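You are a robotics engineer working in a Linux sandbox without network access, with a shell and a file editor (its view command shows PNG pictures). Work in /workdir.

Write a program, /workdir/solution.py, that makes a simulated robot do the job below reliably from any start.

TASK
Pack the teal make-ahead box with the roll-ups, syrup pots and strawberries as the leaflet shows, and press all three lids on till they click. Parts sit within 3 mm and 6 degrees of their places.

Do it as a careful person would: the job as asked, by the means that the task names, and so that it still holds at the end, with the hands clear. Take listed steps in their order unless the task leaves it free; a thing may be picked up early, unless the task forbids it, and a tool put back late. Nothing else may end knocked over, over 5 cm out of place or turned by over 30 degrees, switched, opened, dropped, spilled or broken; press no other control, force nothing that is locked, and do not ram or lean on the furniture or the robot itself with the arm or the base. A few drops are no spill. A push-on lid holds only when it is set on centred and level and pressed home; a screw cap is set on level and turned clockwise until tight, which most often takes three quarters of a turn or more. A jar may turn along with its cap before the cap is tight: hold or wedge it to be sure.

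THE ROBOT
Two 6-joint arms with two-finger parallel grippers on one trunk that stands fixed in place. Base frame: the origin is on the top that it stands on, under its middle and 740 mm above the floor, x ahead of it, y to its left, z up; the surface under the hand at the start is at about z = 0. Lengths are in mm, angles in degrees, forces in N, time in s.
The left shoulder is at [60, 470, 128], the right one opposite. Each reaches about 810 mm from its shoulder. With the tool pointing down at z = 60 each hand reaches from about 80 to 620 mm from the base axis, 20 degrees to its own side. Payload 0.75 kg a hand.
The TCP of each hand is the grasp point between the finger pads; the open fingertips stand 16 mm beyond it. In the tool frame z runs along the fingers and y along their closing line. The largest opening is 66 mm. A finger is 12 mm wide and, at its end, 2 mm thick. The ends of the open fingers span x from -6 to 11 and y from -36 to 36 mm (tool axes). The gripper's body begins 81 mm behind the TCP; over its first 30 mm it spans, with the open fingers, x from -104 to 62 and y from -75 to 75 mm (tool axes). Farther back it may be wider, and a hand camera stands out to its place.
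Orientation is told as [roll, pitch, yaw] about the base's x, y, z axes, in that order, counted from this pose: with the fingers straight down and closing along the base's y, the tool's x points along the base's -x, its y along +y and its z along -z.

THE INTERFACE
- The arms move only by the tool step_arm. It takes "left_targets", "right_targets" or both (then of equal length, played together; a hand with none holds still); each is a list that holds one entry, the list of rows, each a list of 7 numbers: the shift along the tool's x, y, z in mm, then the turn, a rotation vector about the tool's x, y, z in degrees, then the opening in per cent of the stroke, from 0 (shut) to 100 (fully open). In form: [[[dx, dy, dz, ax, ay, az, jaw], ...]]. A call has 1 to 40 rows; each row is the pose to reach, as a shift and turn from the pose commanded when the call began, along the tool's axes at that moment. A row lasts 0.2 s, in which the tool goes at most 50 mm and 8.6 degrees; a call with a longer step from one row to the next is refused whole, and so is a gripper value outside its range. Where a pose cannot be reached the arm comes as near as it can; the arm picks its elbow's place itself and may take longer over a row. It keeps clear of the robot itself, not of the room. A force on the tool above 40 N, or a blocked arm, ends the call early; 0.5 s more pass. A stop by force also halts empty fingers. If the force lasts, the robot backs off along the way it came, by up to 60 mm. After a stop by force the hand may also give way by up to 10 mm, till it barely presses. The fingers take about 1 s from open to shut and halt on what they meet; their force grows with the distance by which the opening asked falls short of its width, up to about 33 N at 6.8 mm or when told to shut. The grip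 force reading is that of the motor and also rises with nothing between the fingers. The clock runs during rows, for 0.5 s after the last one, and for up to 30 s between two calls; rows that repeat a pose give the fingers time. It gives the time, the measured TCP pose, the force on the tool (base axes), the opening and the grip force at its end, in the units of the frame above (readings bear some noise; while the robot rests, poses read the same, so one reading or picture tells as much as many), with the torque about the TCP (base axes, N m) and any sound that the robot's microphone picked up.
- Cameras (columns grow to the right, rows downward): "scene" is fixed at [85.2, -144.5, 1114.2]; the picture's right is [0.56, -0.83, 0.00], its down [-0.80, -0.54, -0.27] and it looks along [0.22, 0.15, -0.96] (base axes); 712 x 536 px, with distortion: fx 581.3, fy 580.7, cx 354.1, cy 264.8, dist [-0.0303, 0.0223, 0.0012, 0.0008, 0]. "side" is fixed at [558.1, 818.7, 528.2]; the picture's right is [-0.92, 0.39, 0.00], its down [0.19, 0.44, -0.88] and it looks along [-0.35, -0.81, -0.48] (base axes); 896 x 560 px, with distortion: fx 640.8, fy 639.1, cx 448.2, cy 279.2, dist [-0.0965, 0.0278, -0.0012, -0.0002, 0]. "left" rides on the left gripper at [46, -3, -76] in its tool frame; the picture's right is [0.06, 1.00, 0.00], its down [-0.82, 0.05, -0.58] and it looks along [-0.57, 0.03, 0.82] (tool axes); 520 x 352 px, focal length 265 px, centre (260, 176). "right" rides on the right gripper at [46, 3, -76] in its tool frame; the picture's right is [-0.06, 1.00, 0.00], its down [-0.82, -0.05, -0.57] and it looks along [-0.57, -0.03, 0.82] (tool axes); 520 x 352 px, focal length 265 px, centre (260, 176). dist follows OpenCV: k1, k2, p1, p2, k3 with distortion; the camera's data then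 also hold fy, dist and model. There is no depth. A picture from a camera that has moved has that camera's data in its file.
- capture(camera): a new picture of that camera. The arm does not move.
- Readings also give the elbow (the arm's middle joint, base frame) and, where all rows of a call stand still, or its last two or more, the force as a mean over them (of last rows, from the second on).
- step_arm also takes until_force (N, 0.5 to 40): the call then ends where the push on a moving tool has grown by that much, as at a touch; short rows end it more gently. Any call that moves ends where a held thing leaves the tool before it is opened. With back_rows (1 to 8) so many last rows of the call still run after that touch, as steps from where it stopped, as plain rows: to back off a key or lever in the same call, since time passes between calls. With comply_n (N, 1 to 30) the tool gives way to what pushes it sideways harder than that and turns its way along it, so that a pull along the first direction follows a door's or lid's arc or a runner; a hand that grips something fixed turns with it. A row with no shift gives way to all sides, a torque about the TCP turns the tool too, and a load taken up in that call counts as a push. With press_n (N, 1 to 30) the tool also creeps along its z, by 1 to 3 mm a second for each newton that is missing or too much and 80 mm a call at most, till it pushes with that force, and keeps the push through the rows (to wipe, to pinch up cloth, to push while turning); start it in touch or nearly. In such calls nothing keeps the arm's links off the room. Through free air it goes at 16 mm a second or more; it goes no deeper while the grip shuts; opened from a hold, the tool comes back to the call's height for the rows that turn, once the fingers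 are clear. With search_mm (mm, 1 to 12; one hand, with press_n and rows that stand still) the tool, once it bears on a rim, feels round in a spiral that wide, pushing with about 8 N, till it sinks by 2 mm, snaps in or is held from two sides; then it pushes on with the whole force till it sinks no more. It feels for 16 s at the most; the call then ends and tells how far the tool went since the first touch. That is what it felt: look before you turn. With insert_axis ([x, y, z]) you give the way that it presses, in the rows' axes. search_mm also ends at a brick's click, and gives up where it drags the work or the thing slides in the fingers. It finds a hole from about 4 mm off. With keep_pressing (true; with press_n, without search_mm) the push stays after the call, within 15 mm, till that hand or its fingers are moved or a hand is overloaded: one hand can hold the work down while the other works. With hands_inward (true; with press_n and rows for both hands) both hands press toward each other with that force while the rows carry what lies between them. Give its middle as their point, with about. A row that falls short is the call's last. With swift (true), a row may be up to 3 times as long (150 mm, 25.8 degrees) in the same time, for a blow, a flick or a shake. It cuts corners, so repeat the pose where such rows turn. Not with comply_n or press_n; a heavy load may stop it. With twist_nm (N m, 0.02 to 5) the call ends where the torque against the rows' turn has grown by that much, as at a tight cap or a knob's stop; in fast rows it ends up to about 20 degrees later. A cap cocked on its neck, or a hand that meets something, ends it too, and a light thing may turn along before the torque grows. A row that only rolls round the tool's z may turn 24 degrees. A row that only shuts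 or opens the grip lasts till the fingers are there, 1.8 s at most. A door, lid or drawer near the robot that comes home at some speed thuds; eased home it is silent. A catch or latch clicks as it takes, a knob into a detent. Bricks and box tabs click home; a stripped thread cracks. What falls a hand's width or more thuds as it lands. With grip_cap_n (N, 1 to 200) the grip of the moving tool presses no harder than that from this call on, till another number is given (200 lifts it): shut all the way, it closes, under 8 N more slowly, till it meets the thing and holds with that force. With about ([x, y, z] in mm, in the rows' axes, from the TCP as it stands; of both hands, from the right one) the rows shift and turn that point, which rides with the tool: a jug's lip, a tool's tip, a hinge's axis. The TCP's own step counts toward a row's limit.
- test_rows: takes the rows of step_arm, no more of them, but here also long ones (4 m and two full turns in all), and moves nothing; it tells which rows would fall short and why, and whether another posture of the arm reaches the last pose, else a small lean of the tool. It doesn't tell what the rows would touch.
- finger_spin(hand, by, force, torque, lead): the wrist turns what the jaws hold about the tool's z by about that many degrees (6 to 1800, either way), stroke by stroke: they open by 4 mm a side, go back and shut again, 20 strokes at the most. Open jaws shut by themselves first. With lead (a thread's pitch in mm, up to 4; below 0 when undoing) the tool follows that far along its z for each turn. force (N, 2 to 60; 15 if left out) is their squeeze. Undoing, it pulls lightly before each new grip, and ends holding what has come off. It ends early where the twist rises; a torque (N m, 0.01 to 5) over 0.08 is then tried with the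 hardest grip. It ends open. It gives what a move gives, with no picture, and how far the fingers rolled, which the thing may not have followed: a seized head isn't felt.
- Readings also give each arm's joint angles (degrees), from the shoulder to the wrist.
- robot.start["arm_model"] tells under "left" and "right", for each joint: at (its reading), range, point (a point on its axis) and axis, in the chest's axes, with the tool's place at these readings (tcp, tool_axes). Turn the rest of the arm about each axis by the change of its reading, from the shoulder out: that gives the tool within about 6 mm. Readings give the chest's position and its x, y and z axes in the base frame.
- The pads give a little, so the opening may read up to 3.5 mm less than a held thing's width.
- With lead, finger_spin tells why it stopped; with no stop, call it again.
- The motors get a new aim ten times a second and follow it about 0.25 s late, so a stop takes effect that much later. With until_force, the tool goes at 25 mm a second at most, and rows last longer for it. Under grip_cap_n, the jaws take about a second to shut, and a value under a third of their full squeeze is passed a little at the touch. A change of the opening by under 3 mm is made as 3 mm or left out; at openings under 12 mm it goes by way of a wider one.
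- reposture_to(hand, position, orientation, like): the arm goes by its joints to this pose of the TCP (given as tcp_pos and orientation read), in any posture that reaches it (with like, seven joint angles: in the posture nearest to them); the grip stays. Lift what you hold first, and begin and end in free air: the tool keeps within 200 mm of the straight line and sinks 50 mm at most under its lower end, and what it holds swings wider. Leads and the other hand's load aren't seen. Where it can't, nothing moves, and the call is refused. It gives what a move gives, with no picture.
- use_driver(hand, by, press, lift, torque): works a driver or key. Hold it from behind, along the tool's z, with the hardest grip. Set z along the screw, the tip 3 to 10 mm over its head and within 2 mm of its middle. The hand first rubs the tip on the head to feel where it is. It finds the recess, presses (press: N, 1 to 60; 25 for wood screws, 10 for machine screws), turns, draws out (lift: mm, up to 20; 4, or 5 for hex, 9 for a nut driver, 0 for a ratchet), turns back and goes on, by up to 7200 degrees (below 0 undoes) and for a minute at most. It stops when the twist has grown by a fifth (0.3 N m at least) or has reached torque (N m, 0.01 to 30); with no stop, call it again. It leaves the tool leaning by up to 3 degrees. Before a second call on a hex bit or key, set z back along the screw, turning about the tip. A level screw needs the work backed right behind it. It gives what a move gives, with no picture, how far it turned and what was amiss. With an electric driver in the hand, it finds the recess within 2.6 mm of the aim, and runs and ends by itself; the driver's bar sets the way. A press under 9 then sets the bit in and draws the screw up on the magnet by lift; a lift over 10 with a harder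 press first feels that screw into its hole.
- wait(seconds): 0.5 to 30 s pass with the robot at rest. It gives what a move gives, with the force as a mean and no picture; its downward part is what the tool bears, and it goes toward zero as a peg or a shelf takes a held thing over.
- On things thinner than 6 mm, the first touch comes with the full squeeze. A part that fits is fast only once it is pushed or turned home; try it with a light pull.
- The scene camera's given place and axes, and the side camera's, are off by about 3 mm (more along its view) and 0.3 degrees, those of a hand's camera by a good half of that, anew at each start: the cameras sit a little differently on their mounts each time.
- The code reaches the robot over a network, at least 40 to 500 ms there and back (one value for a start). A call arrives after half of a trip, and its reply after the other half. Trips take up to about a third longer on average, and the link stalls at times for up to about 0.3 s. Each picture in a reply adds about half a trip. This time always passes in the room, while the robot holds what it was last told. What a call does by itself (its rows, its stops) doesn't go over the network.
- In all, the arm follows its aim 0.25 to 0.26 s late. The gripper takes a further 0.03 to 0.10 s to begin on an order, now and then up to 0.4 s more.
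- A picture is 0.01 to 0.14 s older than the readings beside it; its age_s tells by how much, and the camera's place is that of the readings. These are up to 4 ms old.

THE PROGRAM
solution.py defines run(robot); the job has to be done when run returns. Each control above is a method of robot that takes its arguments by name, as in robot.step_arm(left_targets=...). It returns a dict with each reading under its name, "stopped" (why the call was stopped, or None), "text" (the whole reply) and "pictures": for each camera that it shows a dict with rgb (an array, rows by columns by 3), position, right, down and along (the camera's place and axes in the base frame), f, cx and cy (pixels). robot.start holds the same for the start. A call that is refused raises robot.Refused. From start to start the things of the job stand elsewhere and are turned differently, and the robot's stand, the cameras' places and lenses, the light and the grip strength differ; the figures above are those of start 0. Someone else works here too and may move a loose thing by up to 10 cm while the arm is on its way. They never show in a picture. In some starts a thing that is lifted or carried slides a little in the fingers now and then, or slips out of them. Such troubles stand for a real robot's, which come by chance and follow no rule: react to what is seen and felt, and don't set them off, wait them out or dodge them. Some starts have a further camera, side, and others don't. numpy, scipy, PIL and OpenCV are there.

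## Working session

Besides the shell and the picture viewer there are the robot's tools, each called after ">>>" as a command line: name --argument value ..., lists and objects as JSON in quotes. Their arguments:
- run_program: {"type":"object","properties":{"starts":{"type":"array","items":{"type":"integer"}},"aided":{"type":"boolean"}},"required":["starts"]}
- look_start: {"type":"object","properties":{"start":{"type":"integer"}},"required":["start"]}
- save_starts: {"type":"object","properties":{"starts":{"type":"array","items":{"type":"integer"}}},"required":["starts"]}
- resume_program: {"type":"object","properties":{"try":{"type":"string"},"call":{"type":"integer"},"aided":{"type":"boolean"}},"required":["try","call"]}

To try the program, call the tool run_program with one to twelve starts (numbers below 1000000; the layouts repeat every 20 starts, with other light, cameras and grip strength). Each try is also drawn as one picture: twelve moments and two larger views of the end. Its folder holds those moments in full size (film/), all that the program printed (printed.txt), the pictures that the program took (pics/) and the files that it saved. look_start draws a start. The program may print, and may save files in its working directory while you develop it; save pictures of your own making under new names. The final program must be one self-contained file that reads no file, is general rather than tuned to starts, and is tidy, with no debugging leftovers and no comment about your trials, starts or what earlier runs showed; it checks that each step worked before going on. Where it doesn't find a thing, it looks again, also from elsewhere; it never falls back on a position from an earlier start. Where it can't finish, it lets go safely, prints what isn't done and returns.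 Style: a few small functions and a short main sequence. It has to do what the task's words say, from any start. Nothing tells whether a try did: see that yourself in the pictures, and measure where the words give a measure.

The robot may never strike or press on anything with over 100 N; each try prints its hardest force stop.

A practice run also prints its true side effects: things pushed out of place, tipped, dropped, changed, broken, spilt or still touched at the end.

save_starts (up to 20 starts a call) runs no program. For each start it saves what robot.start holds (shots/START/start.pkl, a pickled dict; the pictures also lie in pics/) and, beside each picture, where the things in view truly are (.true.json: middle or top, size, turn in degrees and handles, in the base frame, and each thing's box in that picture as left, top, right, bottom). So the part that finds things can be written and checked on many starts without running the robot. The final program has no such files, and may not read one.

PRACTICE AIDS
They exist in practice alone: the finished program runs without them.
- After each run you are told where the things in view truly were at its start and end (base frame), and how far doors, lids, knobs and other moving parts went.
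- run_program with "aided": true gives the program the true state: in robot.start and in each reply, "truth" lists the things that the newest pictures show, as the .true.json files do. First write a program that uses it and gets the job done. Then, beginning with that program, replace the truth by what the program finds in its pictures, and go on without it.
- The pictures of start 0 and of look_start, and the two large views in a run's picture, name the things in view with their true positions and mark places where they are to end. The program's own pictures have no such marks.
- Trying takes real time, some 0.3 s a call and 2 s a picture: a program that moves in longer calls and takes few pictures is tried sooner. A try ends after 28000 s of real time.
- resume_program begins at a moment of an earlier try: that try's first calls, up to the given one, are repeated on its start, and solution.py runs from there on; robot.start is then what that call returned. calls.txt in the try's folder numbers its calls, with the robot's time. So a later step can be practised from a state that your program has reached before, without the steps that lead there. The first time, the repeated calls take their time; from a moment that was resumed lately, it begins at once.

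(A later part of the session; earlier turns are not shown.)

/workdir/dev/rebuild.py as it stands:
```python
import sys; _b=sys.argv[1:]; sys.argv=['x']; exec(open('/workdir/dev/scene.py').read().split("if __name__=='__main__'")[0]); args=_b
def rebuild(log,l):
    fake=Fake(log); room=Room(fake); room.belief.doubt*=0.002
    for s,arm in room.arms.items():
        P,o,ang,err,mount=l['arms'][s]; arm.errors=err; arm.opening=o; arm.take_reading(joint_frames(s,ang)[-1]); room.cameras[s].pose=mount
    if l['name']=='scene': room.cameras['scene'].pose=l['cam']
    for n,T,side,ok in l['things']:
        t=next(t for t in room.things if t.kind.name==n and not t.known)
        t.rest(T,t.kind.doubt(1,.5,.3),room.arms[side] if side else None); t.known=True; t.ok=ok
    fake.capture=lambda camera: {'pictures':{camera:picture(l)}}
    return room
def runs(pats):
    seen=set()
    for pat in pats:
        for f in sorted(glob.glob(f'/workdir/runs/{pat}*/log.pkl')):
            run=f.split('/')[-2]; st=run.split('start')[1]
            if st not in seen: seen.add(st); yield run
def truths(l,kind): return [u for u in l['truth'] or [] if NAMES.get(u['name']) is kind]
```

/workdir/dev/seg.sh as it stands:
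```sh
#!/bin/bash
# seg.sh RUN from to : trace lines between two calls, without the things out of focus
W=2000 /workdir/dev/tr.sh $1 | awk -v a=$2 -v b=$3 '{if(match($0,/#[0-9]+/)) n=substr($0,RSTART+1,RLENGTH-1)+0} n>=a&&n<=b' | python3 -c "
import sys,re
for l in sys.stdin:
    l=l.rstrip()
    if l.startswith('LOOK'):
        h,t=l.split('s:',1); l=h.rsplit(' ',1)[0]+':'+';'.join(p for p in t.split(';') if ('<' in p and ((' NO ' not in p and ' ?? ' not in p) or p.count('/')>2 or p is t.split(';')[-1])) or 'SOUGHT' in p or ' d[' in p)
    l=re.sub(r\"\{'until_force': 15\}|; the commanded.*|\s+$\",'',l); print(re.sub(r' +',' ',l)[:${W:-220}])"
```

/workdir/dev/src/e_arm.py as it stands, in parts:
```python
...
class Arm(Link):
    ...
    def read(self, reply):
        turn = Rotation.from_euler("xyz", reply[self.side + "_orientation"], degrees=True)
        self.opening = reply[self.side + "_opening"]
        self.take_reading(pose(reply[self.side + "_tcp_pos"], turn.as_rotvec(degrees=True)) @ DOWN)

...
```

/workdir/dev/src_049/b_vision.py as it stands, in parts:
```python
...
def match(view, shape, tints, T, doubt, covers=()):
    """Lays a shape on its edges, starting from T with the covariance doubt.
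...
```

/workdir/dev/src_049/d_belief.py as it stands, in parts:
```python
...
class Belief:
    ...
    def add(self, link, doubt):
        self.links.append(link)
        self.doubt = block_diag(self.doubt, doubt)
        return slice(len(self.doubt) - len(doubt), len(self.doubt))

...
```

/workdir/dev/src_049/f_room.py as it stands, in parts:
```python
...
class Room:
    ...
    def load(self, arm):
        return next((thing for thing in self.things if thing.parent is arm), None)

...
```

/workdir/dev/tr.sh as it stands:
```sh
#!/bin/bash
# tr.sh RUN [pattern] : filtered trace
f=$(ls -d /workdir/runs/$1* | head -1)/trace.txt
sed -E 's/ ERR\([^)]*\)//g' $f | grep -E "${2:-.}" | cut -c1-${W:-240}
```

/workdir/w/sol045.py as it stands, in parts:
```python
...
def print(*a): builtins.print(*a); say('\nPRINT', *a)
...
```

View /workdir/w/s.png

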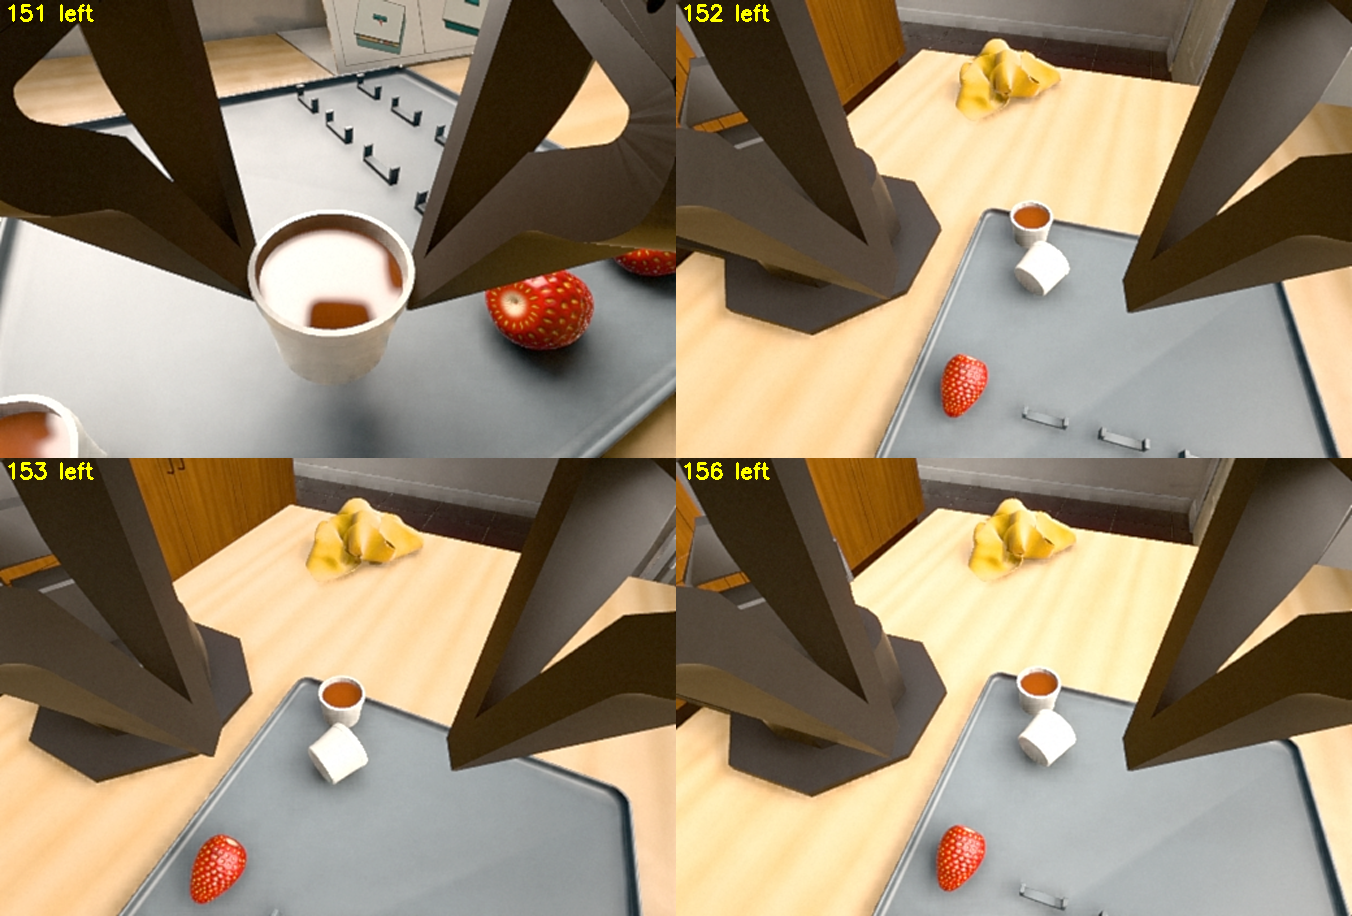

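```bash
cd /workdir; cat dev/story.py; cat dev/berrytrue.py; cat > dev/bst.py <<'E'
import sys,glob,pickle,re
import numpy as np
for pat in sys.argv[1:]:
  for f in sorted(glob.glob(f'/workdir/runs/{pat}*/log.pkl')):
    run=f.split('/')[-2]
    log=pickle.load(open(f,'rb')); tr=open(f.replace('log.pkl','trace.txt')).read().split('\n')
    ctx={}; last=''; kind=''
    for l in tr:
        if l.startswith('-- ') : last=l[3:]
        m=re.match(r'LOOK (\d+)',l)
        if m: ctx[int(m.group(1))]=last
    prev=set(); ev=[]
    for l in log:
        if l['kind']!='look' or not l['truth']: continue
        B=[t for t in l['truth'] if t['name']=='garnish strawberry']
        for t in B:
            if t['tilt']>=8:
                key=(round(t['centre'][0]/12),round(t['centre'][1]/12),round(t['tilt']/8))
                if key not in prev: ev.append('%d[%s](%d,%d,%d|y%d t%d)'%(l['n'],ctx.get(l['n'],'')[:14],*t['centre'],t['yaw'],t['tilt']))
                prev.add(key)
    if ev: print(run,' '.join(ev[:7]))
E
python3 dev/bst.py 043 044 045 049 050
```

```text
"""story.py RUNPREFIX kind: per seat, the checks (believed rel | true) and the shifts"""
import sys, glob, re
kind = sys.argv[-1]
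for pat in sys.argv[1:-1]:
  for d in sorted(glob.glob(f'/workdir/runs/{pat}*')):
    try: L = open(d + '/trace.txt').read().split('\n')
    except Exception: continue
    cur = None
    for l in L + ['-- fill end']:
        if l.startswith('-- fill'):
            if cur: print(d.split('/')[-1].replace('_start', ':'), ' '.join(cur))
            cur = [] if l.startswith('-- fill ' + kind) else None
        elif cur is not None:
            if l.startswith('-- shift'): cur.append('SHIFT')
            elif l.startswith('PRINT'): cur.append('!' + l[15:45] + '!')
            elif l.startswith('CHECK ' + kind) and 'TRUE' in l:
                m = re.search(r'(True|False) offset \[\s*([-\d.]+)\s+([-\d.]+)\s+([-\d.]+)\s*\].*rel \[\s*([-\d.]+)\s+([-\d.]+).*TRUE in box \(([-\d.]+) ([-\d.]+) \S+ \| (\S+) tilt \S+ (\S+)', l)
                if m: cur.append('[%s %s°: %s %s | %s %s %s t%s]' % (m[2], m[4][:3], m[5], m[6], m[7], m[8], m[9].split('.')[0], m[10]))
"""berrytrue.py RUN from to : true berries in the box frame at each look"""
import sys
exec(open('/workdir/dev/lv.py').read().split("if __name__")[0])
L=looks(sys.argv[1])
for n in range(int(sys.argv[2]),int(sys.argv[3])+1):
    if n not in L: continue
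    l=L[n]; T=l['truth'] or []
    b=[t for t in T if t['name']=='make-ahead box']
    if b: B=inv(level(*b[0]['centre'][:2],0,b[0]['yaw'])); by=b[0]['yaw']
    held=[t[0]+':'+t[2] for t in l['things'] if t[2]]
    print(n,l['name'],held,[('%.1f %.1f %.0f'%tuple(carried(B,t['centre'])),round(wrap(t['yaw']-by)),t['tilt'],t['size']) for t in T if 'strawberry' in t['name']])
043_start105 200[grasp strawber](251,-30,22|y-2 t16) 202[approach straw](245,-26,20|y1 t29) 206[grasp strawber](247,-31,23|y-1 t29)
043_start85 203[carry strawber](151,-37,117|y-1 t9)
044_start110 209[approach straw](248,253,21|y-102 t29) 210[recover](246,228,22|y-95 t29) 216[carry strawber](151,-10,115|y14 t29) 222[approach straw](150,-6,20|y15 t29) 239[approach straw](153,-5,20|y-7 t29) 243[grasp strawber](150,-10,23|y-4 t28)
044_start111 183[grasp strawber](255,199,46|y-86 t17) 184[carry strawber](244,-31,117|y4 t16) 186[carry strawber](243,-29,34|y5 t16) 190[approach straw](241,-27,20|y7 t29)
045_start118 199[approach straw](242,47,20|y4 t29)
045_start120 176[recover](248,-27,20|y-136 t110) 190[approach straw](245,-32,18|y-145 t118) 202[recover](242,-34,15|y-135 t127)
049_start126 198[approach straw](242,-29,20|y-1 t18) 213[grasp strawber](247,-33,23|y-1 t20) 215[approach straw](245,-30,20|y-1 t29) 219[grasp strawber](247,-33,23|y-2 t33) 221[approach straw](246,-35,20|y-5 t29)
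049_start128 200[approach straw](215,174,198|y-5 t36) 200[approach straw](301,146,202|y-6 t60) 203[recover](321,526,32|y155 t140) 225[approach straw](317,537,28|y-172 t105)
049_start129 205[recover](147,128,38|y86 t139) 212[approach straw](328,425,15|y-113 t142) 215[grasp strawber](329,426,40|y-113 t142) 216[carry strawber](142,51,112|y-24 t142)
049_start131 176[carry strawber](239,-20,116|y-1 t8)
049_start135 251[approach straw](141,-27,21|y-2 t25) 261[approach straw](139,-26,20|y-14 t39) 265[grasp strawber](143,-22,23|y-17 t35)
049_start139 175[carry strawber](235,-34,34|y-2 t10)
049_start142 190[approach straw](232,34,20|y-12 t39) 194[grasp strawber](233,40,22|y-19 t35) 196[approach straw](234,39,20|y-19 t39) 209[approach straw](232,44,20|y-17 t39)
050_start135 221[approach straw](235,-26,21|y-4 t26) 227[approach straw](232,-26,20|y-16 t39) 231[grasp strawber](236,-18,24|y-23 t36) 233[approach straw](234,-20,20|y-22 t39) 246[approach straw](235,-17,20|y-22 t39)
050_start143 193[approach straw](237,-31,20|y3 t18) 232[approach box l](238,-30,20|y-2 t18)
050_start144 190[approach straw](272,187,21|y-104 t29) 197[carry strawber](142,-21,116|y13 t31)
```

```bash
cd /workdir; for r in 039_start88 043_start85 044_start110 045_start118 047_start3 049_start135; do echo $r; grep -n -e firm_side -e 'Seat(BERRY' -e 'leans=list' runs/$r/solution.py | cut -c1-150; done; cat dev/exp_berry.py; cat dev/btilt.py | head -40; ls runs | sed 's/_start.*//' | uniq -c | tail -22
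```

```text
039_start88
1637:            *[Seat(BERRY, box, level(36.1, y, 4, 90), 9, drop=3.6, shy=6, play=2) for y in (47, -47)],
043_start85
1647:            *[Seat(BERRY, box, level(36.1, y, 4, 90), 9, drop=3.6, shy=6, hop=0.3, play=2) for y in (47, -47)],
044_start110
1681:            *[Seat(BERRY, box, level(36.1, y, 4, 90), 9, drop=3.6, shy=6, hop=0.3, play=2) for y in (47, -47)],
045_start118
1690:            *[Seat(BERRY, box, level(36.1, 47 * s, 4, 90), 9, drop=3.6, shy=6, hop=0.3, play=2, lead=(0.7 * s, 0.4))
047_start3
594:             leans=list(product((0, -3.5, 3.5), (0, -10, 10))),
1693:    firm_side = pose(turn=(-4, 0, 0))    # set down leaning this way, a strawberry does not roll over
1699:            *[Seat(BERRY, box, level(36.1, y, 4, 90) @ firm_side, 9, drop=3.6, shy=6, hop=1.5, play=2)
049_start135
597:             leans=list(product((0, -3.5, 3.5), (0, -10, 10))),
1709:    firm_side = pose(turn=(-4, 0, 0))    # set down leaning this way, a strawberry does not roll over
1715:            *[Seat(BERRY, box, level(36.1, y, 4, 90) @ firm_side, 9, drop=3.6, shy=6, hop=1.5, play=2)


def true_berry(thing):
    c = [t for t in DBG['truth'] or [] if t['name'] == 'garnish strawberry']
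    return min(c, key=lambda t: norm(t['centre'] - thing.place()[:3, 3]))


def run(robot):
    import random
    robot = Spy(robot); room = Room(robot); arm = room.arms['left']
    for a in room.arms.values():
        a.park(); room.calibrate_mount(a.side)
    room.look('scene', *room.things)
    calibrate(room, arm)
    berries = [t for t in room.things if t.kind is BERRY]
    for b in berries: spot(room, b, b.place()[:3, 3])
    b = min(berries, key=lambda t: t.place()[1, 3]); seat = Seat(BERRY, None, b.place(), 9, thing=b)
    rnd = random.Random(int(robot.start['left_tcp_pos'][0] * 1000)); home = upright(b.place()); last = None
    trials = [(phi, h) for phi in (-12, -8, -5, -2, 0, 4, 8, 12, 16, 20, 25) for h in (0.3, 2, 3.6)]; rnd.shuffle(trials)
    grips = BERRY.grips([(0, 0, 0)]); grip = min(grips, key=lambda g: abs(joint_angles('left', home @ g)[5]))
    t0 = time.time()
    while trials and time.time() - t0 < 800:
        try:
            find(room, b); arm.jaw = STROKE
            arm.travel(above(b, grip, 60), 50); room.look('left', b); room.look('left', b) if last is None else 0
            t = true_berry(b)
            if last: print('RES', *last[:4], '->', t['tilt'], 'true moved', (inv(last[4])[:3, :3] @ (np.array(t['centre']) - last[5])).round(0), 'dyaw', wrap(t['yaw'] - last[6]), 'seen', twist(inv(last[4]) @ b.place())[[0, 1, 5]].round(1))
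            if not b.known: last = None; continue
            P = upright(b.place())
            if t['tilt'] < 4: phi, h = trials.pop(); kind = 'test'
            elif abs(t['tilt'] - 29) < 3:
                phi, h, kind = 29, 1, 'undo'; P = level(*P[:3, 3], t['yaw'])
            else:
                phi, h, kind = -t['tilt'], 1, 'other'; P = level(*P[:3, 3], t['yaw'])
                if last and last[0] == 'other' : phi = -np.sign(last[1]) * t['tilt']
                if abs(phi) > 45: print('too far', t); break
            lean = pose((0, 0, 15)) @ pose(turn=(phi / 2, 0, 0)) @ pose((0, 0, -15))
            pick = P @ pose((0, 0, 8)) @ pose(turn=(-phi / 2, 0, 0)) @ pose((0, 0, -8)) @ grip
            arm.set_jaw(56); arm.move(backed(pick, 40), pace=10); arm.move(pick, pace=5); arm.settle(pick)
            arm.set_jaw(0, grip_cap_n=5); rel = inv(P) @ arm.pose
            arm.move(raised(arm.pose, 8), pace=4, touch=True)
            goal = home @ pose((0, 0, 15 + h)) @ pose(turn=(phi, 0, 0)) @ pose((0, 0, -15))
            arm.move(raised(goal @ rel, 7), pace=4); room.capture('left'); t2 = true_berry(b)
            arm.move(goal @ rel, pace=2, touch=True); room.capture('left'); t3 = true_berry(b)
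            last = (kind, phi, h, 'held tilt %s %s z %s' % (t2['tilt'], t3['tilt'], t3['centre'][2]), home, np.array(t3['centre']), t3['yaw'])
            arm.set_jaw(47); b.rest(home, BERRY.doubt(2, .5, .5)); arm.move(backed(arm.pose, 50), pace=8)
        except Setback as e:
            print('Setback', e); last = None; arm.set_jaw(60); arm.draw_back(50); b.lose()
exec(open('/workdir/dev/rebuild.py').read())
for pat in args:
  for f in sorted(glob.glob(f'/workdir/runs/{pat}*/log.pkl')):
    run=f.split('/')[-2]; last={}
    for l in looks(run).values():
        u=truths(l,BERRY)
        held=[t[2] for t in l['things'] if t[0]=='strawberry' and t[2]]
        for b in u:
            if b['tilt']>5:
                k=round(b['tilt']/6)
                if k not in last: print(run,l['n'],b['centre'],b['yaw'],b['tilt'],'held' if held else '')
                last[k]=1
     10 029
     10 030
     10 031
     10 032
      1 033
      1 034
      1 035
      1 036
     10 037
      3 038
     12 039
      1 040
      1 041
      4 042
     12 043
     12 044
     12 045
      4 046
     10 047
      1 048
     12 049
     12 050
```

```bash
cd /workdir; python3 dev/story.py 049 050 strawberry | grep -v 'True' | cut -c1-260 | awk 'NF>12'; W=170 dev/seg.sh 050_start135 575 615 | grep -v LOOK
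```

```text
049:126 [3.21 0.4°: 2.1 2.4 | 33.0 -44.0 88 t0] SHIFT [0.91 0.5°: 0.7 -0.6 | 36.0 -46.0 90 t0] [4.82 0.9°: -1.8 4.5 | 30.0 43.0 89 t18]
049:126 [5.04 0.6°: -2.1 4.6 | 30.0 43.0 89 t18] SHIFT [3.11 1.5°: -0.8 3. | 31.0 46.0 89 t29] SHIFT [1.13 0.1°: -0.8 -0.8 | 36.0 47.0 85 t29]
049:128 !the box is not where it was! !the strawberry is not where it! !the strawberry is not where it! !the strawberry is not where it! [29.67 121°: 29.6 2.5 | 36.8 -18.4 -160 t140] !stopped in row 5 (left hand): ! !the strawberry is not where it! !the strawb
049:129 !the strawberry is not where it! !stopped in row 29 (left hand):! [87.48 111°: 0.1 87.5 | -49.0 -46.0 176 t139] [421.15 92.°: 182.9 379.4 | -346.0 135.0 -23 t142] [2.32 4.3°: 1.5 1.8 | 34.0 -48.0 66 t141]
049:135 [3.98 10.°: -0.6 -3.9 | 40.8 -47.3 89 t25] SHIFT !the fingers do not get round t! [3.77 10.°: -0.6 -3.7 | 40.8 -47.3 89 t25] SHIFT [2.18 5.8°: -1.6 -1.5 | 39.9 -49.3 77 t39] SHIFT [2.22 1.3°: 1.5 1.7 | 35.8 -46.4 72 t39]
049:142 !the strawberry is not where it! [3.77 6.6°: -0.6 -3.7 | 42.0 45.0 78 t39] SHIFT [1.36 0.7°: 1.1 0.8 | 37.0 47.0 71 t39]
050:128 [3.41 0.7°: 0.4 -3.4 | 40.2 -46.7 89 t0] SHIFT [0.12 0.6°: -0. 0.1 | 36.2 -46.6 90 t0]
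050:133 [2.99 2.6°: 0.7 -2.9 | 39.8 48.3 93 t0] SHIFT [2.73 1.9°: 2.3 -1.5 | 37.9 49.3 92 t0] SHIFT [1.14 1.0°: -1.1 -0.1 | 36.8 46.4 90 t0]
050:135 [3.13 11.°: 0.9 -3. | 41.2 47.7 87 t26] SHIFT [3.61 6.0°: -1.1 -3.4 | 41.2 44.7 75 t39] SHIFT [2.39 1.0°: 0.6 2.3 | 35.2 46.6 69 t39]
050:143 [3.38 6.0°: -0.7 3.3 | 32.0 44.0 93 t18] SHIFT [0.53 0.7°: 0.5 -0. | 35.0 46.0 87 t18]
050:144 !the strawberry is not where it! [4.73 12.°: 4.5 -1.5 | 36.2 -44.6 102 t29] SHIFT [1.95 0.8°: 0.8 1.8 | 32.1 -49.6 91 t29] [1.95 6.1°: 0.5 1.9 | 32.1 -49.6 91 t29]
050:144 [1.72 5.5°: 0.1 1.7 | 32.1 -49.6 91 t29] SHIFT [0.51 2.3°: -0.5 0.1 | 34.2 -48.6 83 t29]
050:146 [2.78 2.4°: 2.6 1. | 35.0 -44.0 93 t0] SHIFT [2.64 0.2°: 1.7 2. | 34.0 -46.0 89 t0] SHIFT [1.11 2.3°: 1.1 -0.1 | 36.0 -46.0 87 t0]
 #575 t=949 l (239.4 -23.5 31.0 | 89.1 tilt 3.0) o41.6 F[-0.1, -1.7, -8.3] g0.0 miss [ -0.9 3.2 -11. ]
 #576 t=950 l (242.0 -25.3 30.7 | 90.0 tilt 3.8) o41.6 F[-2.0, 3.8, 6.4] g0.1 miss [1.4 2.4 1.6]
 #577 t=951 l (241.2 -26.5 30.5 | 89.9 tilt 4.0) o40.1 F[-0.7, 0.8, 0.4] g4.1
 #578 t=952 l (241.2 -25.6 31.4 | 89.8 tilt 3.9) o40.1 F[0.6, -0.2, -3.2] g4.2 miss [ 0.7 2.1 -2.6]
 #579 t=958 l (242.1 -25.7 34.2 | 90.0 tilt 3.9) o43.9 F[-1.1, 0.4, -6.5] g0.0
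 #580 t=961 l (242.3 -18.9 94.5 | 90.0 tilt 3.7) o52.0 F[0.2, -0.7, -1.8] g0.0 miss [ 0.9 2.6 -1.7]
-- approach strawberry right
 #581 t=964 l (315.9 166.4 212.3 | 69.8 tilt 31.8) o66.1 F[2.2, -1.5, 0.3] g0.1 miss [ 1. -0.3 1.5]
 #582 t=967 r (235.6 -81.9 131.4 | -89.5 tilt 10.5) o65.7 F[-1.6, -2.2, -1.2] g0.0 miss [ 0.7 -3.5 -0.7]
 #584 t=969 r (237.4 -38.6 97.9 | -79.1 tilt 10.4) o65.7 F[-0.5, -3.2, 0.6] g0.0 miss [-0.2 -1. 1.6]
CHECK strawberry False offset [ 3.13 0.59 11.35] tries 1 rel [ 0.9 -3. 0.3 4. -0.5 11.3] TRUE in box (41.2 47.7 5.3 | 87.0 tilt 0.0) 26
-- shift strawberry right
-- grasp strawberry right
 #587 t=972 r (238.5 -36.6 98.0 | -79.0 tilt 11.1) o46.6 F[-0.2, -0.2, 0.2] g0.1
 #588 t=974 r (237.7 -31.1 57.8 | -79.7 tilt 10.4) o46.6 F[-0.3, -0.3, 1.8] g0.0 miss [-1. -1.6 -0.8]
 #590 t=977 r (238.1 -23.9 31.7 | -79.0 tilt 10.7) o46.4 F[-0.6, -0.9, 3.0] g0.1 miss [-1.4 0.9 0.2]
 #591 t=978 r (237.7 -24.0 30.2 | -78.5 tilt 10.5) o40.0 F[-0.1, -1.9, 1.8] g3.8 {'grip_cap_n': 5}
 #592 t=980 r (240.3 -17.5 34.1 | -90.6 tilt 7.0) o40.0 F[-0.4, -3.4, -0.3] g4.0 miss [1.2 0.7 1. ]
 #595 t=982 r (239.0 -18.0 30.5 | -89.9 tilt 7.0) o40.0 F[0.6, 0.2, 1.3] g3.8 miss [ 0.1 0.2 -0.6]
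-- let_go strawberry box right
 #596 t=984 r (239.9 -18.1 30.2 | -90.0 tilt 7.0) o46.8 F[1.5, -0.7, 0.1] g0.0
 #597 t=986 r (233.5 -24.1 97.5 | -89.8 tilt 7.3) o47.0 F[1.3, 1.2, -1.3] g0.1 miss [-2.2 0.8 1.3]
-- approach strawberry right
 #598 t=989 r (231.9 -77.9 133.0 | -90.3 tilt 10.7) o66.1 F[1.4, 2.8, 0.0] g0.1 miss [-0.6 -2.2 0.9]
 #600 t=991 r (234.1 -36.9 96.8 | -83.7 tilt 10.7) o66.1 F[-1.3, -2.9, 0.4] g0.0 miss [-0.5 0.7 0.5]
CHECK strawberry False offset [3.61 0.07 6.06] tries 2 rel [-1.1 -3.4 -0.2 4. -0.4 6. ] TRUE in box (41.2 44.7 4.3 | 75.0 tilt 0.0) 39
-- shift strawberry right
-- grasp strawberry right
 #603 t=995 r (233.9 -34.8 97.2 | -83.1 tilt 11.2) o48.1 F[-0.6, 0.4, 0.1] g0.0
 #604 t=998 r (236.6 -28.4 59.2 | -84.3 tilt 10.7) o48.1 F[-0.1, 1.3, 0.1] g0.0 miss [0.2 1.4 1. ]
 #606 t=1000 r (237.1 -24.2 32.0 | -84.4 tilt 10.7) o48.1 F[-0.2, -1.6, 4.9] g0.2 miss [-0.6 0.7 0.8]
 #607 t=1002 r (235.0 -23.4 31.6 | -84.2 tilt 10.7) o39.1 F[0.0, -0.7, 4.4] g4.5 {'grip_cap_n': 5}
 #608 t=1005 r (241.3 -14.4 35.8 | -91.0 tilt 7.2) o39.2 F[-2.1, -2.7, -0.3] g4.8 miss [1.6 1.1 1.1]
 #611 t=1007 r (241.0 -14.8 33.9 | -90.5 tilt 7.2) o39.2 F[1.4, 2.0, -0.8] g4.6 miss [1.5 1. 1. ]
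 #612 t=1008 r (239.0 -15.5 31.8 | -90.1 tilt 7.1) o39.2 F[2.3, 3.4, -1.4] g4.8 miss [-0.6 0.3 -1.1]
-- let_go strawberry box right
 #613 t=1009 r (239.0 -15.5 32.1 | -90.1 tilt 7.2) o47.2 F[0.6, 1.7, -1.6] g0.1
 #614 t=1012 r (235.2 -21.8 95.7 | -90.3 tilt 7.2) o47.2 F[0.5, 0.6, -1.0] g0.0 miss [ 0.4 0.6 -0.5]
-- approach strawberry right
 #615 t=1015 r (241.2 -52.0 138.7 | -90.7 tilt 0.3) o66.1 F[-1.0, -0.5, -2.0] g0.0 miss [1.6 0.6 0.8]
```

```bash
cd /workdir; W=170 dev/seg.sh 050_start135 560 580 | cut -c1-200; for r in 049_start135 049_start126 049_start142 050_start143 045_start118; do echo $r; grep -B7 -A2 -e '-- let_go strawberry box' runs/$r/trace.txt | grep -v -e LOOK -e '^--$' | cut -c1-130 | sed 's/  */ /g' | head -16; done
```

```text
LOOK 214 #560 left: strawberry <0.92/0.92/3 0.93/0.93/0>
-- insert strawberry left
-- carry strawberry left
 #561 t=925 l (257.5 181.2 121.4 | 0.5 tilt 0.6) o39.8 F[-0.7, 0.8, -1.4] g4.1 miss [ 0. -0.4 -1.1]
 #562 t=929 l (241.9 -22.5 122.8 | 90.2 tilt 3.8) o39.8 F[-1.6, 4.5, -1.1] g3.7 miss [0.5 0.6 0.4]
LOOK 215 #563 left: box <0.96/0.86/6 0.96/0.90/0>; strawberry <0.97/0.97/0 0.96/0.96/0>
LOOK 216 #564 right: box <0.88/0.80/2 0.90/0.81/1>; strawberry <0.33/0.33/2 0.73/0.73/2> d[-0.1 -2.8 -2. 0. -0.1 -0. ]
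 #565 t=934 l (240.8 -28.4 50.7 | 90.2 tilt 4.6) o39.8 F[0.6, 0.4, 0.1] g4.3 miss [-0.5 -1.9 0.4]
 #566 t=936 l (241.0 -28.9 40.0 | 90.0 tilt 4.6) o39.8 F[0.7, 0.2, 1.0] g3.9 miss [-0.3 -1.8 -0.3]
LOOK 217 #567 left: box <1.00/0.95/1 1.00/0.95/1>; strawberry <0.97/0.97/1 0.95/0.95/0>
LOOK 218 #568 right: box <0.89/0.77/0 0.91/0.79/0>; strawberry <0.53/0.53/0 0.57/0.57/0>
 #569 t=938 l (241.1 -28.7 37.3 | 89.5 tilt 4.5) o39.8 F[0.4, -0.7, 0.3] g4.0 miss [-0.1 -1.3 -0.5] OFF [ 1.3 10.4 0.4]
 #570 t=939 l (240.4 -27.3 30.0 | 89.6 tilt 4.2) o39.8 F[-1.6, 0.4, 1.8] g3.9 miss [-0.9 0.6 -0.5]
LOOK 219 #571 left: box <0.98/0.91/1 0.98/0.91/1>; strawberry <0.94/0.94/0 0.87/0.87/0>
LOOK 220 #572 right: box <0.88/0.75/0 0.90/0.77/0>; strawberry ?? <0.45/0.45/0 0.47/0.47/0 0.50/0.50/0> OFF [1.2 3.7 0.4]
 #573 t=942 l (240.5 -27.7 29.1 | 90.1 tilt 4.3) o39.6 F[0.1, -2.8, 2.8] g3.6 miss [-0.6 0.2 -1.2]
-- let_go strawberry box left
 #574 t=948 l (240.9 -27.7 29.2 | 90.2 tilt 4.4) o40.1 F[-0.4, -0.5, 3.7] g0.1
 #575 t=949 l (239.4 -23.5 31.0 | 89.1 tilt 3.0) o41.6 F[-0.1, -1.7, -8.3] g0.0 miss [ -0.9 3.2 -11. ]
 #576 t=950 l (242.0 -25.3 30.7 | 90.0 tilt 3.8) o41.6 F[-2.0, 3.8, 6.4] g0.1 miss [1.4 2.4 1.6]
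 #577 t=951 l (241.2 -26.5 30.5 | 89.9 tilt 4.0) o40.1 F[-0.7, 0.8, 0.4] g4.1
 #578 t=952 l (241.2 -25.6 31.4 | 89.8 tilt 3.9) o40.1 F[0.6, -0.2, -3.2] g4.2 miss [ 0.7 2.1 -2.6]
 #579 t=958 l (242.1 -25.7 34.2 | 90.0 tilt 3.9) o43.9 F[-1.1, 0.4, -6.5] g0.0
 #580 t=961 l (242.3 -18.9 94.5 | 90.0 tilt 3.7) o52.0 F[0.2, -0.7, -1.8] g0.0 miss [ 0.9 2.6 -1.7]
-- approach strawberry right
049_start135
 #604 t=977 l (240.7 -30.4 34.7 | 89.7 tilt 4.1) o39.6 F[0.9, -1.7, 0.0] g4.5 miss [ 0.6 -0.9 -3.6]
 #607 t=980 l (240.9 -30.8 36.3 | 90.1 tilt 4.3) o39.6 F[1.8, -4.9, -0.2] g4.5 miss [ 0.8 -1.3 0.1] OFF [ 1.6 11. 0.2]
 #608 t=981 l (239.7 -30.0 30.6 | 90.0 tilt 4.4) o39.6 F[0.8, -1.1, 0.2] g4.3 miss [-0.4 -0. 1.8]
-- let_go strawberry box left
 #611 t=988 l (239.4 -29.9 30.3 | 90.0 tilt 4.3) o41.0 F[-0.4, 1.1, 5.4] g0.1 
 #612 t=990 l (237.8 -25.1 98.0 | 89.9 tilt 4.4) o46.6 F[1.0, -0.1, -1.8] g0.0 miss [-1.2 -0.1 1.8]
 #636 t=1033 l (144.4 -22.4 38.5 | 88.4 tilt 5.1) o41.0 F[-0.1, 1.0, 0.8] g3.8 miss [-0.2 1.8 -0.7]
 #639 t=1036 l (144.5 -24.0 37.1 | 88.5 tilt 5.3) o41.0 F[-0.9, 3.1, 0.5] g3.8 miss [-0.1 0.1 -0.1] OFF [ 0.1 10.9 0.2]
 #640 t=1037 l (144.3 -24.2 30.1 | 88.5 tilt 5.4) o41.0 F[-0.7, -1.0, 1.4] g3.9 miss [-0.3 0.4 0.3]
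-- let_go strawberry box left
 #643 t=1044 l (144.1 -24.3 29.3 | 88.5 tilt 5.3) o41.0 F[-0.3, 1.6, 5.4] g0.1 
 #644 t=1047 l (149.4 -19.4 96.0 | 88.8 tilt 5.0) o47.0 F[-0.6, -0.5, -1.7] g0.0 miss [ 1.1 0.4 -0.1]
 #666 t=1090 r (148.4 -21.9 31.0 | -80.2 tilt 3.3) o41.0 F[0.4, 0.4, 4.3] g3.7 {'grip_cap_n': 5} 
 #667 t=1092 r (150.2 -13.2 33.3 | -91.0 tilt 5.3) o41.0 F[-1.6, -2.1, 0.1] g3.0 miss [1.9 1.5 0.6]
 #670 t=1094 r (149.5 -12.6 32.9 | -91.5 tilt 5.3) o41.0 F[0.3, 2.1, -0.5] g3.4 miss [1.3 2.1 2.1]
 #671 t=1096 r (148.6 -13.4 31.5 | -91.4 tilt 5.5) o41.0 F[-0.2, 3.1, -0.7] g2.9 miss [0.4 1.3 0.7]
049_start126
 #461 t=870 l (241.0 -45.1 34.9 | 89.9 tilt 4.3) o40.6 F[0.4, 0.2, 1.1] g4.9 miss [-0.1 -0.4 -0.9]
 #464 t=873 l (240.5 -44.8 34.1 | 89.9 tilt 3.6) o40.6 F[-2.4, 4.9, 0.1] g4.7 miss [-0.6 -0. 0.3] OFF [ 0.7 11.4 0.3]
 #465 t=875 l (240.8 -45.9 26.3 | 89.9 tilt 3.5) o40.6 F[0.2, 0.0, 0.1] g5.0 miss [-0.3 -0.6 -0.1]
-- let_go strawberry box left
 #468 t=883 l (240.9 -46.0 25.6 | 89.9 tilt 3.6) o41.6 F[0.1, -0.5, 7.0] g0.0 
 #469 t=886 l (241.9 -40.2 96.7 | 89.9 tilt 3.4) o46.7 F[0.3, -0.5, -1.7] g0.0 miss [1. 1.3 0.5]
 #493 t=936 l (145.4 -39.0 37.6 | 88.8 tilt 5.2) o41.3 F[-0.1, -0.7, 0.7] g3.3 miss [-0.8 0.3 0.9]
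 #496 t=940 l (147.0 -38.6 34.2 | 88.8 tilt 5.0) o41.3 F[0.5, -0.2, 0.7] g4.1 miss [ 0.7 0.8 -0.5] OFF [ 1.2 10.7 0.3]
 #497 t=941 l (146.2 -40.1 26.3 | 88.9 tilt 5.0) o41.3 F[-0.8, 0.3, 0.1] g3.6 miss [-0. -0.1 -1. ]
-- let_go strawberry box left
 #500 t=949 l (146.3 -39.7 25.9 | 88.9 tilt 5.2) o43.2 F[0.8, 0.3, 5.6] g0.1 
 #501 t=952 l (150.3 -35.2 95.6 | 88.9 tilt 5.0) o49.3 F[0.5, -0.6, -1.2] g0.0 miss [-0.3 -0.2 -0.5]
 #511 t=972 r (151.3 -32.0 31.5 | -90.3 tilt 3.6) o48.3 F[-0.8, 0.4, 1.3] g0.2 {'until_force': 15} miss [ 0.2 -0.1 0.3]
 #512 t=974 r (151.1 -32.3 30.4 | -90.4 tilt 3.6) o39.7 F[-0.2, 0.0, 4.3] g5.2 {'grip_cap_n': 5} 
 #513 t=976 r (149.7 -32.1 33.9 | -90.3 tilt 5.4) o39.7 F[-0.5, -3.0, -0.8] g5.2 miss [0.7 0.6 0.8]
 #516 t=980 r (149.3 -33.4 31.0 | -89.4 tilt 5.3) o39.7 F[0.9, 3.4, -0.3] g5.6 miss [ 0.6 0. -0.4]
049_start142
 #472 t=831 l (241.4 37.4 36.2 | 90.4 tilt 5.9) o39.6 F[0.3, -0.2, 0.9] g4.8 miss [-0.2 -0.3 0.2]
 #475 t=834 l (241.3 37.7 34.2 | 90.5 tilt 5.8) o39.6 F[0.4, -0.5, 1.3] g4.4 miss [-0.2 0. 0.1] OFF [ 0.3 11.1 0.1]
 #476 t=835 l (241.4 37.2 25.4 | 90.6 tilt 5.6) o39.6 F[0.7, 0.2, 0.5] g4.1 miss [-0.1 0. -1.4]
-- let_go strawberry box left
 #479 t=843 l (242.0 37.1 24.5 | 90.7 tilt 5.8) o41.6 F[-0.2, 0.9, 3.1] g0.1 
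 #480 t=846 l (237.5 43.8 94.9 | 90.7 tilt 6.0) o48.6 F[0.1, -0.6, -2.1] g0.0 miss [ 0.2 1. -1.3]
 #489 t=859 l (236.9 34.1 32.5 | 96.3 tilt 3.6) o46.6 F[0.9, 0.3, 1.3] g0.0 {'until_force': 15} miss [-0.5 0.8 1.3]
 #490 t=861 l (236.8 34.6 31.4 | 96.5 tilt 3.5) o39.2 F[0.5, 1.0, 2.8] g4.9 {'grip_cap_n': 5} 
 #491 t=863 l (237.4 40.8 34.1 | 89.4 tilt 5.0) o39.2 F[1.0, -4.3, -0.2] g3.9 miss [-0.3 0.3 -0.4]
 #494 t=865 l (237.6 41.0 32.8 | 89.8 tilt 4.9) o39.2 F[-0.7, 2.0, 1.4] g5.2 miss [0.1 0.9 0.1]
-- let_go strawberry box left
 #495 t=867 l (238.1 40.7 31.7 | 89.9 tilt 4.9) o49.1 F[-0.9, 3.8, 0.0] g0.0 
 #496 t=869 l (234.5 44.9 95.6 | 89.7 tilt 5.0) o49.1 F[-0.6, -0.4, -2.1] g0.0 miss [ 0.2 0.1 -0.5]
 #522 t=913 l (143.7 39.6 32.4 | 89.8 tilt 4.8) o40.3 F[0.4, -1.5, -0.7] g4.1 miss [-0.7 -0.3 -1.4] OFF [0.7 9.7 0.2]
 #523 t=915 l (145.3 39.6 27.0 | 89.9 tilt 5.2) o40.3 F[0.7, -0.1, 2.8] g3.9 miss [0.8 0.2 0.6]
 #526 t=918 l (145.2 39.4 26.6 | 89.9 tilt 4.7) o40.3 F[-0.4, 2.1, 0.7] g5.1 miss [0.8 0.1 0.2]
050_start143
 #486 t=855 l (242.0 -35.9 35.7 | 90.3 tilt 5.5) o40.0 F[-0.4, 1.1, 0.2] g3.4 miss [-0.1 0.6 -0.6]
 #489 t=857 l (241.8 -37.4 34.1 | 89.9 tilt 6.1) o40.0 F[1.2, -3.4, -2.4] g2.9 miss [-0.4 -0.8 -0. ] OFF [ 0.9 10.9 0.1]
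 #490 t=859 l (241.0 -37.0 25.6 | 90.0 tilt 6.0) o40.0 F[-1.2, -0.2, 0.1] g3.4 miss [-1.1 0.1 -1.2]
-- let_go strawberry box left
 #493 t=866 l (242.3 -37.1 25.5 | 90.0 tilt 6.0) o42.6 F[-1.1, 3.0, 4.7] g0.0 
 #494 t=868 l (240.0 -32.9 27.3 | 89.7 tilt 4.9) o43.0 F[-0.5, -1.6, -9.0] g0.0 miss [ -0.9 2.5 -11.1]
 #507 t=890 r (240.4 -30.9 56.7 | -84.7 tilt 3.4) o46.9 F[-0.1, 0.8, 0.6] g0.1 {'until_force': 15} miss [ 1.7 -1.9 -1.3]
 #509 t=893 r (241.2 -29.5 30.9 | -85.0 tilt 3.5) o46.9 F[-0.6, -0.7, 4.9] g0.0 {'until_force': 15} miss [ 1. -0.6 -0.1]
 #510 t=895 r (239.1 -28.7 30.4 | -84.5 tilt 3.5) o41.4 F[-1.4, -1.8, 6.9] g3.7 {'grip_cap_n': 5} 
 #511 t=896 r (241.0 -31.0 32.1 | -91.0 tilt 5.3) o41.4 F[-0.7, -3.8, -0.5] g3.1 miss [-0.3 -1.2 -1.2]
-- let_go strawberry box right
 #514 t=899 r (241.1 -30.7 32.6 | -90.9 tilt 5.4) o47.4 F[-0.1, -3.9, -0.3] g0.0 
 #515 t=902 r (238.2 -26.5 95.6 | -90.8 tilt 5.5) o47.4 F[0.1, 1.2, -1.7] g0.0 miss [ 1.1 -0.4 -0.1]
 #541 t=947 l (149.2 -34.7 32.7 | 90.4 tilt 3.9) o39.8 F[0.9, 1.3, 0.0] g4.5 miss [ 1.3 -0.4 -1. ] OFF [ 1.4 10. 0.2]
 #542 t=948 l (147.9 -34.4 27.1 | 90.6 tilt 3.9) o39.8 F[1.0, -0.6, 1.3] g4.7 miss [0.1 0.5 0.8]
 #545 t=951 l (148.1 -34.4 26.3 | 90.2 tilt 4.0) o39.8 F[1.0, 1.2, 0.4] g5.4 miss [ 0.3 0.4 -0.1]
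045_start118
 #511 t=873 l (244.5 38.5 34.1 | 91.7 tilt 0.3) o40.3 F[-0.3, 0.7, -0.3] g5.9 miss [ 1.2 0.5 -0.8] OFF [ 2.1 10.2 0.3]
 #512 t=875 l (242.8 37.5 28.1 | 91.5 tilt 0.3) o40.3 F[-0.1, 0.1, 1.7] g5.2 miss [-0.5 -0.5 0.5]
 #515 t=878 l (241.8 38.7 25.8 | 91.6 tilt 0.3) o40.3 F[2.7, -3.6, 0.5] g5.3 miss [-1.5 0.7 -1.9]
 #516 t=879 l (243.3 36.6 29.9 | 91.8 tilt 0.2) o40.3 F[-0.5, -0.7, -1.9] g5.3 miss [-0. -1.4 2.3]
 #517 t=880 l (242.8 37.7 28.4 | 91.7 tilt 0.2) o40.3 F[1.3, -2.4, -1.2] g5.2 miss [-0.6 -0.3 0.8]
-- let_go strawberry box left
 #518 t=881 l (242.3 37.3 29.4 | 91.1 tilt 0.2) o44.1 F[1.5, -4.3, -3.0] g0.1 
 #519 t=884 l (242.9 36.9 94.8 | 91.0 tilt 0.3) o47.1 F[0.3, -1.3, -1.1] g0.1 miss [ 0.8 -0.6 -1.2]
 #528 t=898 l (240.1 43.0 31.8 | 81.2 tilt 0.1) o47.1 F[0.6, -0.3, 2.6] g0.1 {'until_force': 15} miss [-1.1 -1. 0.6]
 #529 t=899 l (239.8 43.8 30.4 | 81.2 tilt 0.1) o40.3 F[0.4, -0.9, 3.2] g4.5 {'grip_cap_n': 5} 
 #530 t=901 l (243.6 37.9 34.1 | 90.0 tilt 0.3) o40.3 F[-1.2, 2.7, -0.1] g4.9 miss [-0.1 -0.9 0.7]
 #533 t=904 l (243.8 37.9 30.8 | 90.8 tilt 0.6) o40.3 F[0.2, 1.8, 0.2] g4.4 miss [ 0. -0.5 0.7]
-- let_go strawberry box left
 #534 t=906 l (241.1 37.2 30.2 | 90.6 tilt 0.8) o47.1 F[-2.3, 3.8, 1.8] g0.0 
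 #535 t=908 l (242.2 36.7 96.3 | 90.8 tilt 0.9) o47.5 F[-0.1, 0.3, -1.6] g0.1 miss [1.1 0.3 0.3]
 #561 t=953 l (149.6 38.8 33.9 | 90.4 tilt 0.4) o40.7 F[0.0, -2.1, 0.7] g4.5 miss [0.7 0. 0. ] OFF [ 0.4 11. 0.1]
```

```bash
cd /workdir; W=190 dev/seg.sh 049_start135 622 645 | cut -c1-190; for r in runs/049_start13[45678] runs/050_start1{35,43,28}; do echo $r $(grep -e grip_cap $r/trace.txt | grep "': 5}" | sed 's/.*(\([^|]*\)|.* o\([0-9.]*\) .*/\1 o\2;/') ; done
```

```text
 #622 t=1010 l (255.3 253.4 95.8 | 1.6 tilt 3.4) o65.5 F[2.6, -2.4, 0.5] g0.1 miss [-1.2 -1.8 -0.1]
LOOK 242 #623 left: strawberry <0.99/0.99/1 0.99/0.99/0>
CHECK strawberry False offset [308.06 23.11 87.05] tries 0 rel [106.6 289. 21.6 3.3 3.1 -87. ]
-- grasp strawberry left
 #624 t=1011 l (255.1 253.2 95.7 | 1.5 tilt 3.2) o58.7 F[0.2, -0.8, -1.0] g0.0
 #625 t=1013 l (256.4 258.7 58.9 | 1.3 tilt 3.3) o58.7 F[0.8, 0.4, 2.2] g0.0 miss [-0. 1.2 -0.4]
LOOK 243 #626 left: strawberry <0.98/0.98/1 0.97/0.97/0>
 #627 t=1016 l (257.6 258.5 28.3 | 1.0 tilt 3.4) o58.1 F[-2.0, 0.9, 11.9] g0.0 miss [ 1.2 -1. 2.3]
 #628 t=1018 l (256.6 255.6 27.4 | 0.6 tilt 2.9) o41.2 F[-0.6, -1.6, 8.8] g4.3 {'grip_cap_n': 5}
 #629 t=1020 l (258.0 255.7 52.7 | 0.2 tilt 3.1) o41.0 F[0.9, -0.9, -2.9] g3.5 miss [1.3 0.1 0.3]
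LOOK 244 #630 left: strawberry <0.91/0.91/7 0.92/0.92/1> d[ 0.1 -1.5 0.7 0.1 0. -0.1]
-- insert strawberry left
-- carry strawberry left
 #631 t=1022 l (259.0 256.1 123.2 | -0.2 tilt 3.0) o41.0 F[0.1, 0.5, -3.1] g3.7 miss [-0.7 1. 0.2]
 #632 t=1027 l (143.6 -19.9 122.3 | 88.2 tilt 5.3) o41.0 F[-0.9, 3.9, -1.1] g3.1 miss [-1.3 -0.7 -0.5]
LOOK 245 #633 left: box <0.94/0.83/3 0.92/0.86/0>; strawberry <0.96/0.96/0 0.96/0.96/0>
LOOK 246 #634 right: box <0.92/0.86/1 0.93/0.86/0>; strawberry <0.75/0.75/5 0.81/0.81/1>
 #635 t=1032 l (144.4 -22.2 49.9 | 88.1 tilt 5.3) o41.0 F[0.7, -0.6, 2.1] g3.6 miss [-0.3 1.2 0.7]
 #636 t=1033 l (144.4 -22.4 38.5 | 88.4 tilt 5.1) o41.0 F[-0.1, 1.0, 0.8] g3.8 miss [-0.2 1.8 -0.7]
LOOK 247 #637 left: box <1.00/0.93/1 1.00/0.95/0>; strawberry <0.96/0.96/0 0.91/0.91/0>
LOOK 248 #638 right: box <0.95/0.86/1 0.94/0.85/0>; strawberry ?? <0.43/0.43/0 0.51/0.51/0 0.50/0.50/0>
 #639 t=1036 l (144.5 -24.0 37.1 | 88.5 tilt 5.3) o41.0 F[-0.9, 3.1, 0.5] g3.8 miss [-0.1 0.1 -0.1] OFF [ 0.1 10.9 0.2]
 #640 t=1037 l (144.3 -24.2 30.1 | 88.5 tilt 5.4) o41.0 F[-0.7, -1.0, 1.4] g3.9 miss [-0.3 0.4 0.3]
LOOK 249 #641 left: box <1.00/0.90/1 1.00/0.92/1>; strawberry <0.99/0.99/0 0.93/0.93/0>
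LOOK 250 #642 right: box <0.95/0.86/1 0.94/0.85/0>; strawberry <0.74/0.74/0 0.79/0.79/0> OFF [0.6 4.2 0.3]
-- let_go strawberry box left
 #643 t=1044 l (144.1 -24.3 29.3 | 88.5 tilt 5.3) o41.0 F[-0.3, 1.6, 5.4] g0.1
 #644 t=1047 l (149.4 -19.4 96.0 | 88.8 tilt 5.0) o47.0 F[-0.6, -0.5, -1.7] g0.0 miss [ 1.1 0.4 -0.1]
-- approach strawberry left
 #645 t=1049 l (152.6 4.7 139.0 | 88.6 tilt 3.4) o66.1 F[-0.6, -1.1, -2.2] g0.0 miss [ 0.8 -1.9 1.1]
runs/049_start134 252.9 283.3 25.5 o40.7; 252.3 358.7 24.4 o40.7;
runs/049_start135 256.2 186.2 26.8 o40.0; 256.6 255.6 27.4 o41.2; 148.4 -21.9 31.0 o41.0; 150.0 -22.3 30.8 o40.9;
runs/049_start136 247.1 283.6 26.1 o40.3; 246.7 359.8 24.1 o40.5;
runs/049_start137 250.0 187.2 24.5 o40.6; 250.0 261.5 24.5 o40.6;
runs/049_start138 247.6 286.9 24.5 o40.7; 250.0 361.4 24.8 o41.2;
runs/050_start135 255.1 182.9 27.0 o41.0; 237.7 -24.0 30.2 o40.0; 235.0 -23.4 31.6 o39.1; 254.7 253.9 28.2 o40.9;
runs/050_start143 251.9 184.4 24.7 o40.0; 239.1 -28.7 30.4 o41.4; 253.4 260.5 24.2 o39.8;
runs/050_start128 255.7 186.5 24.9 o40.5; 257.8 260.0 22.1 o40.5; 148.2 -31.2 30.3 o40.2;
```

```bash
cd /workdir; python3 dev/lv.py 050_start135 217-220 2 1.4
```

```text
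(no output)
```

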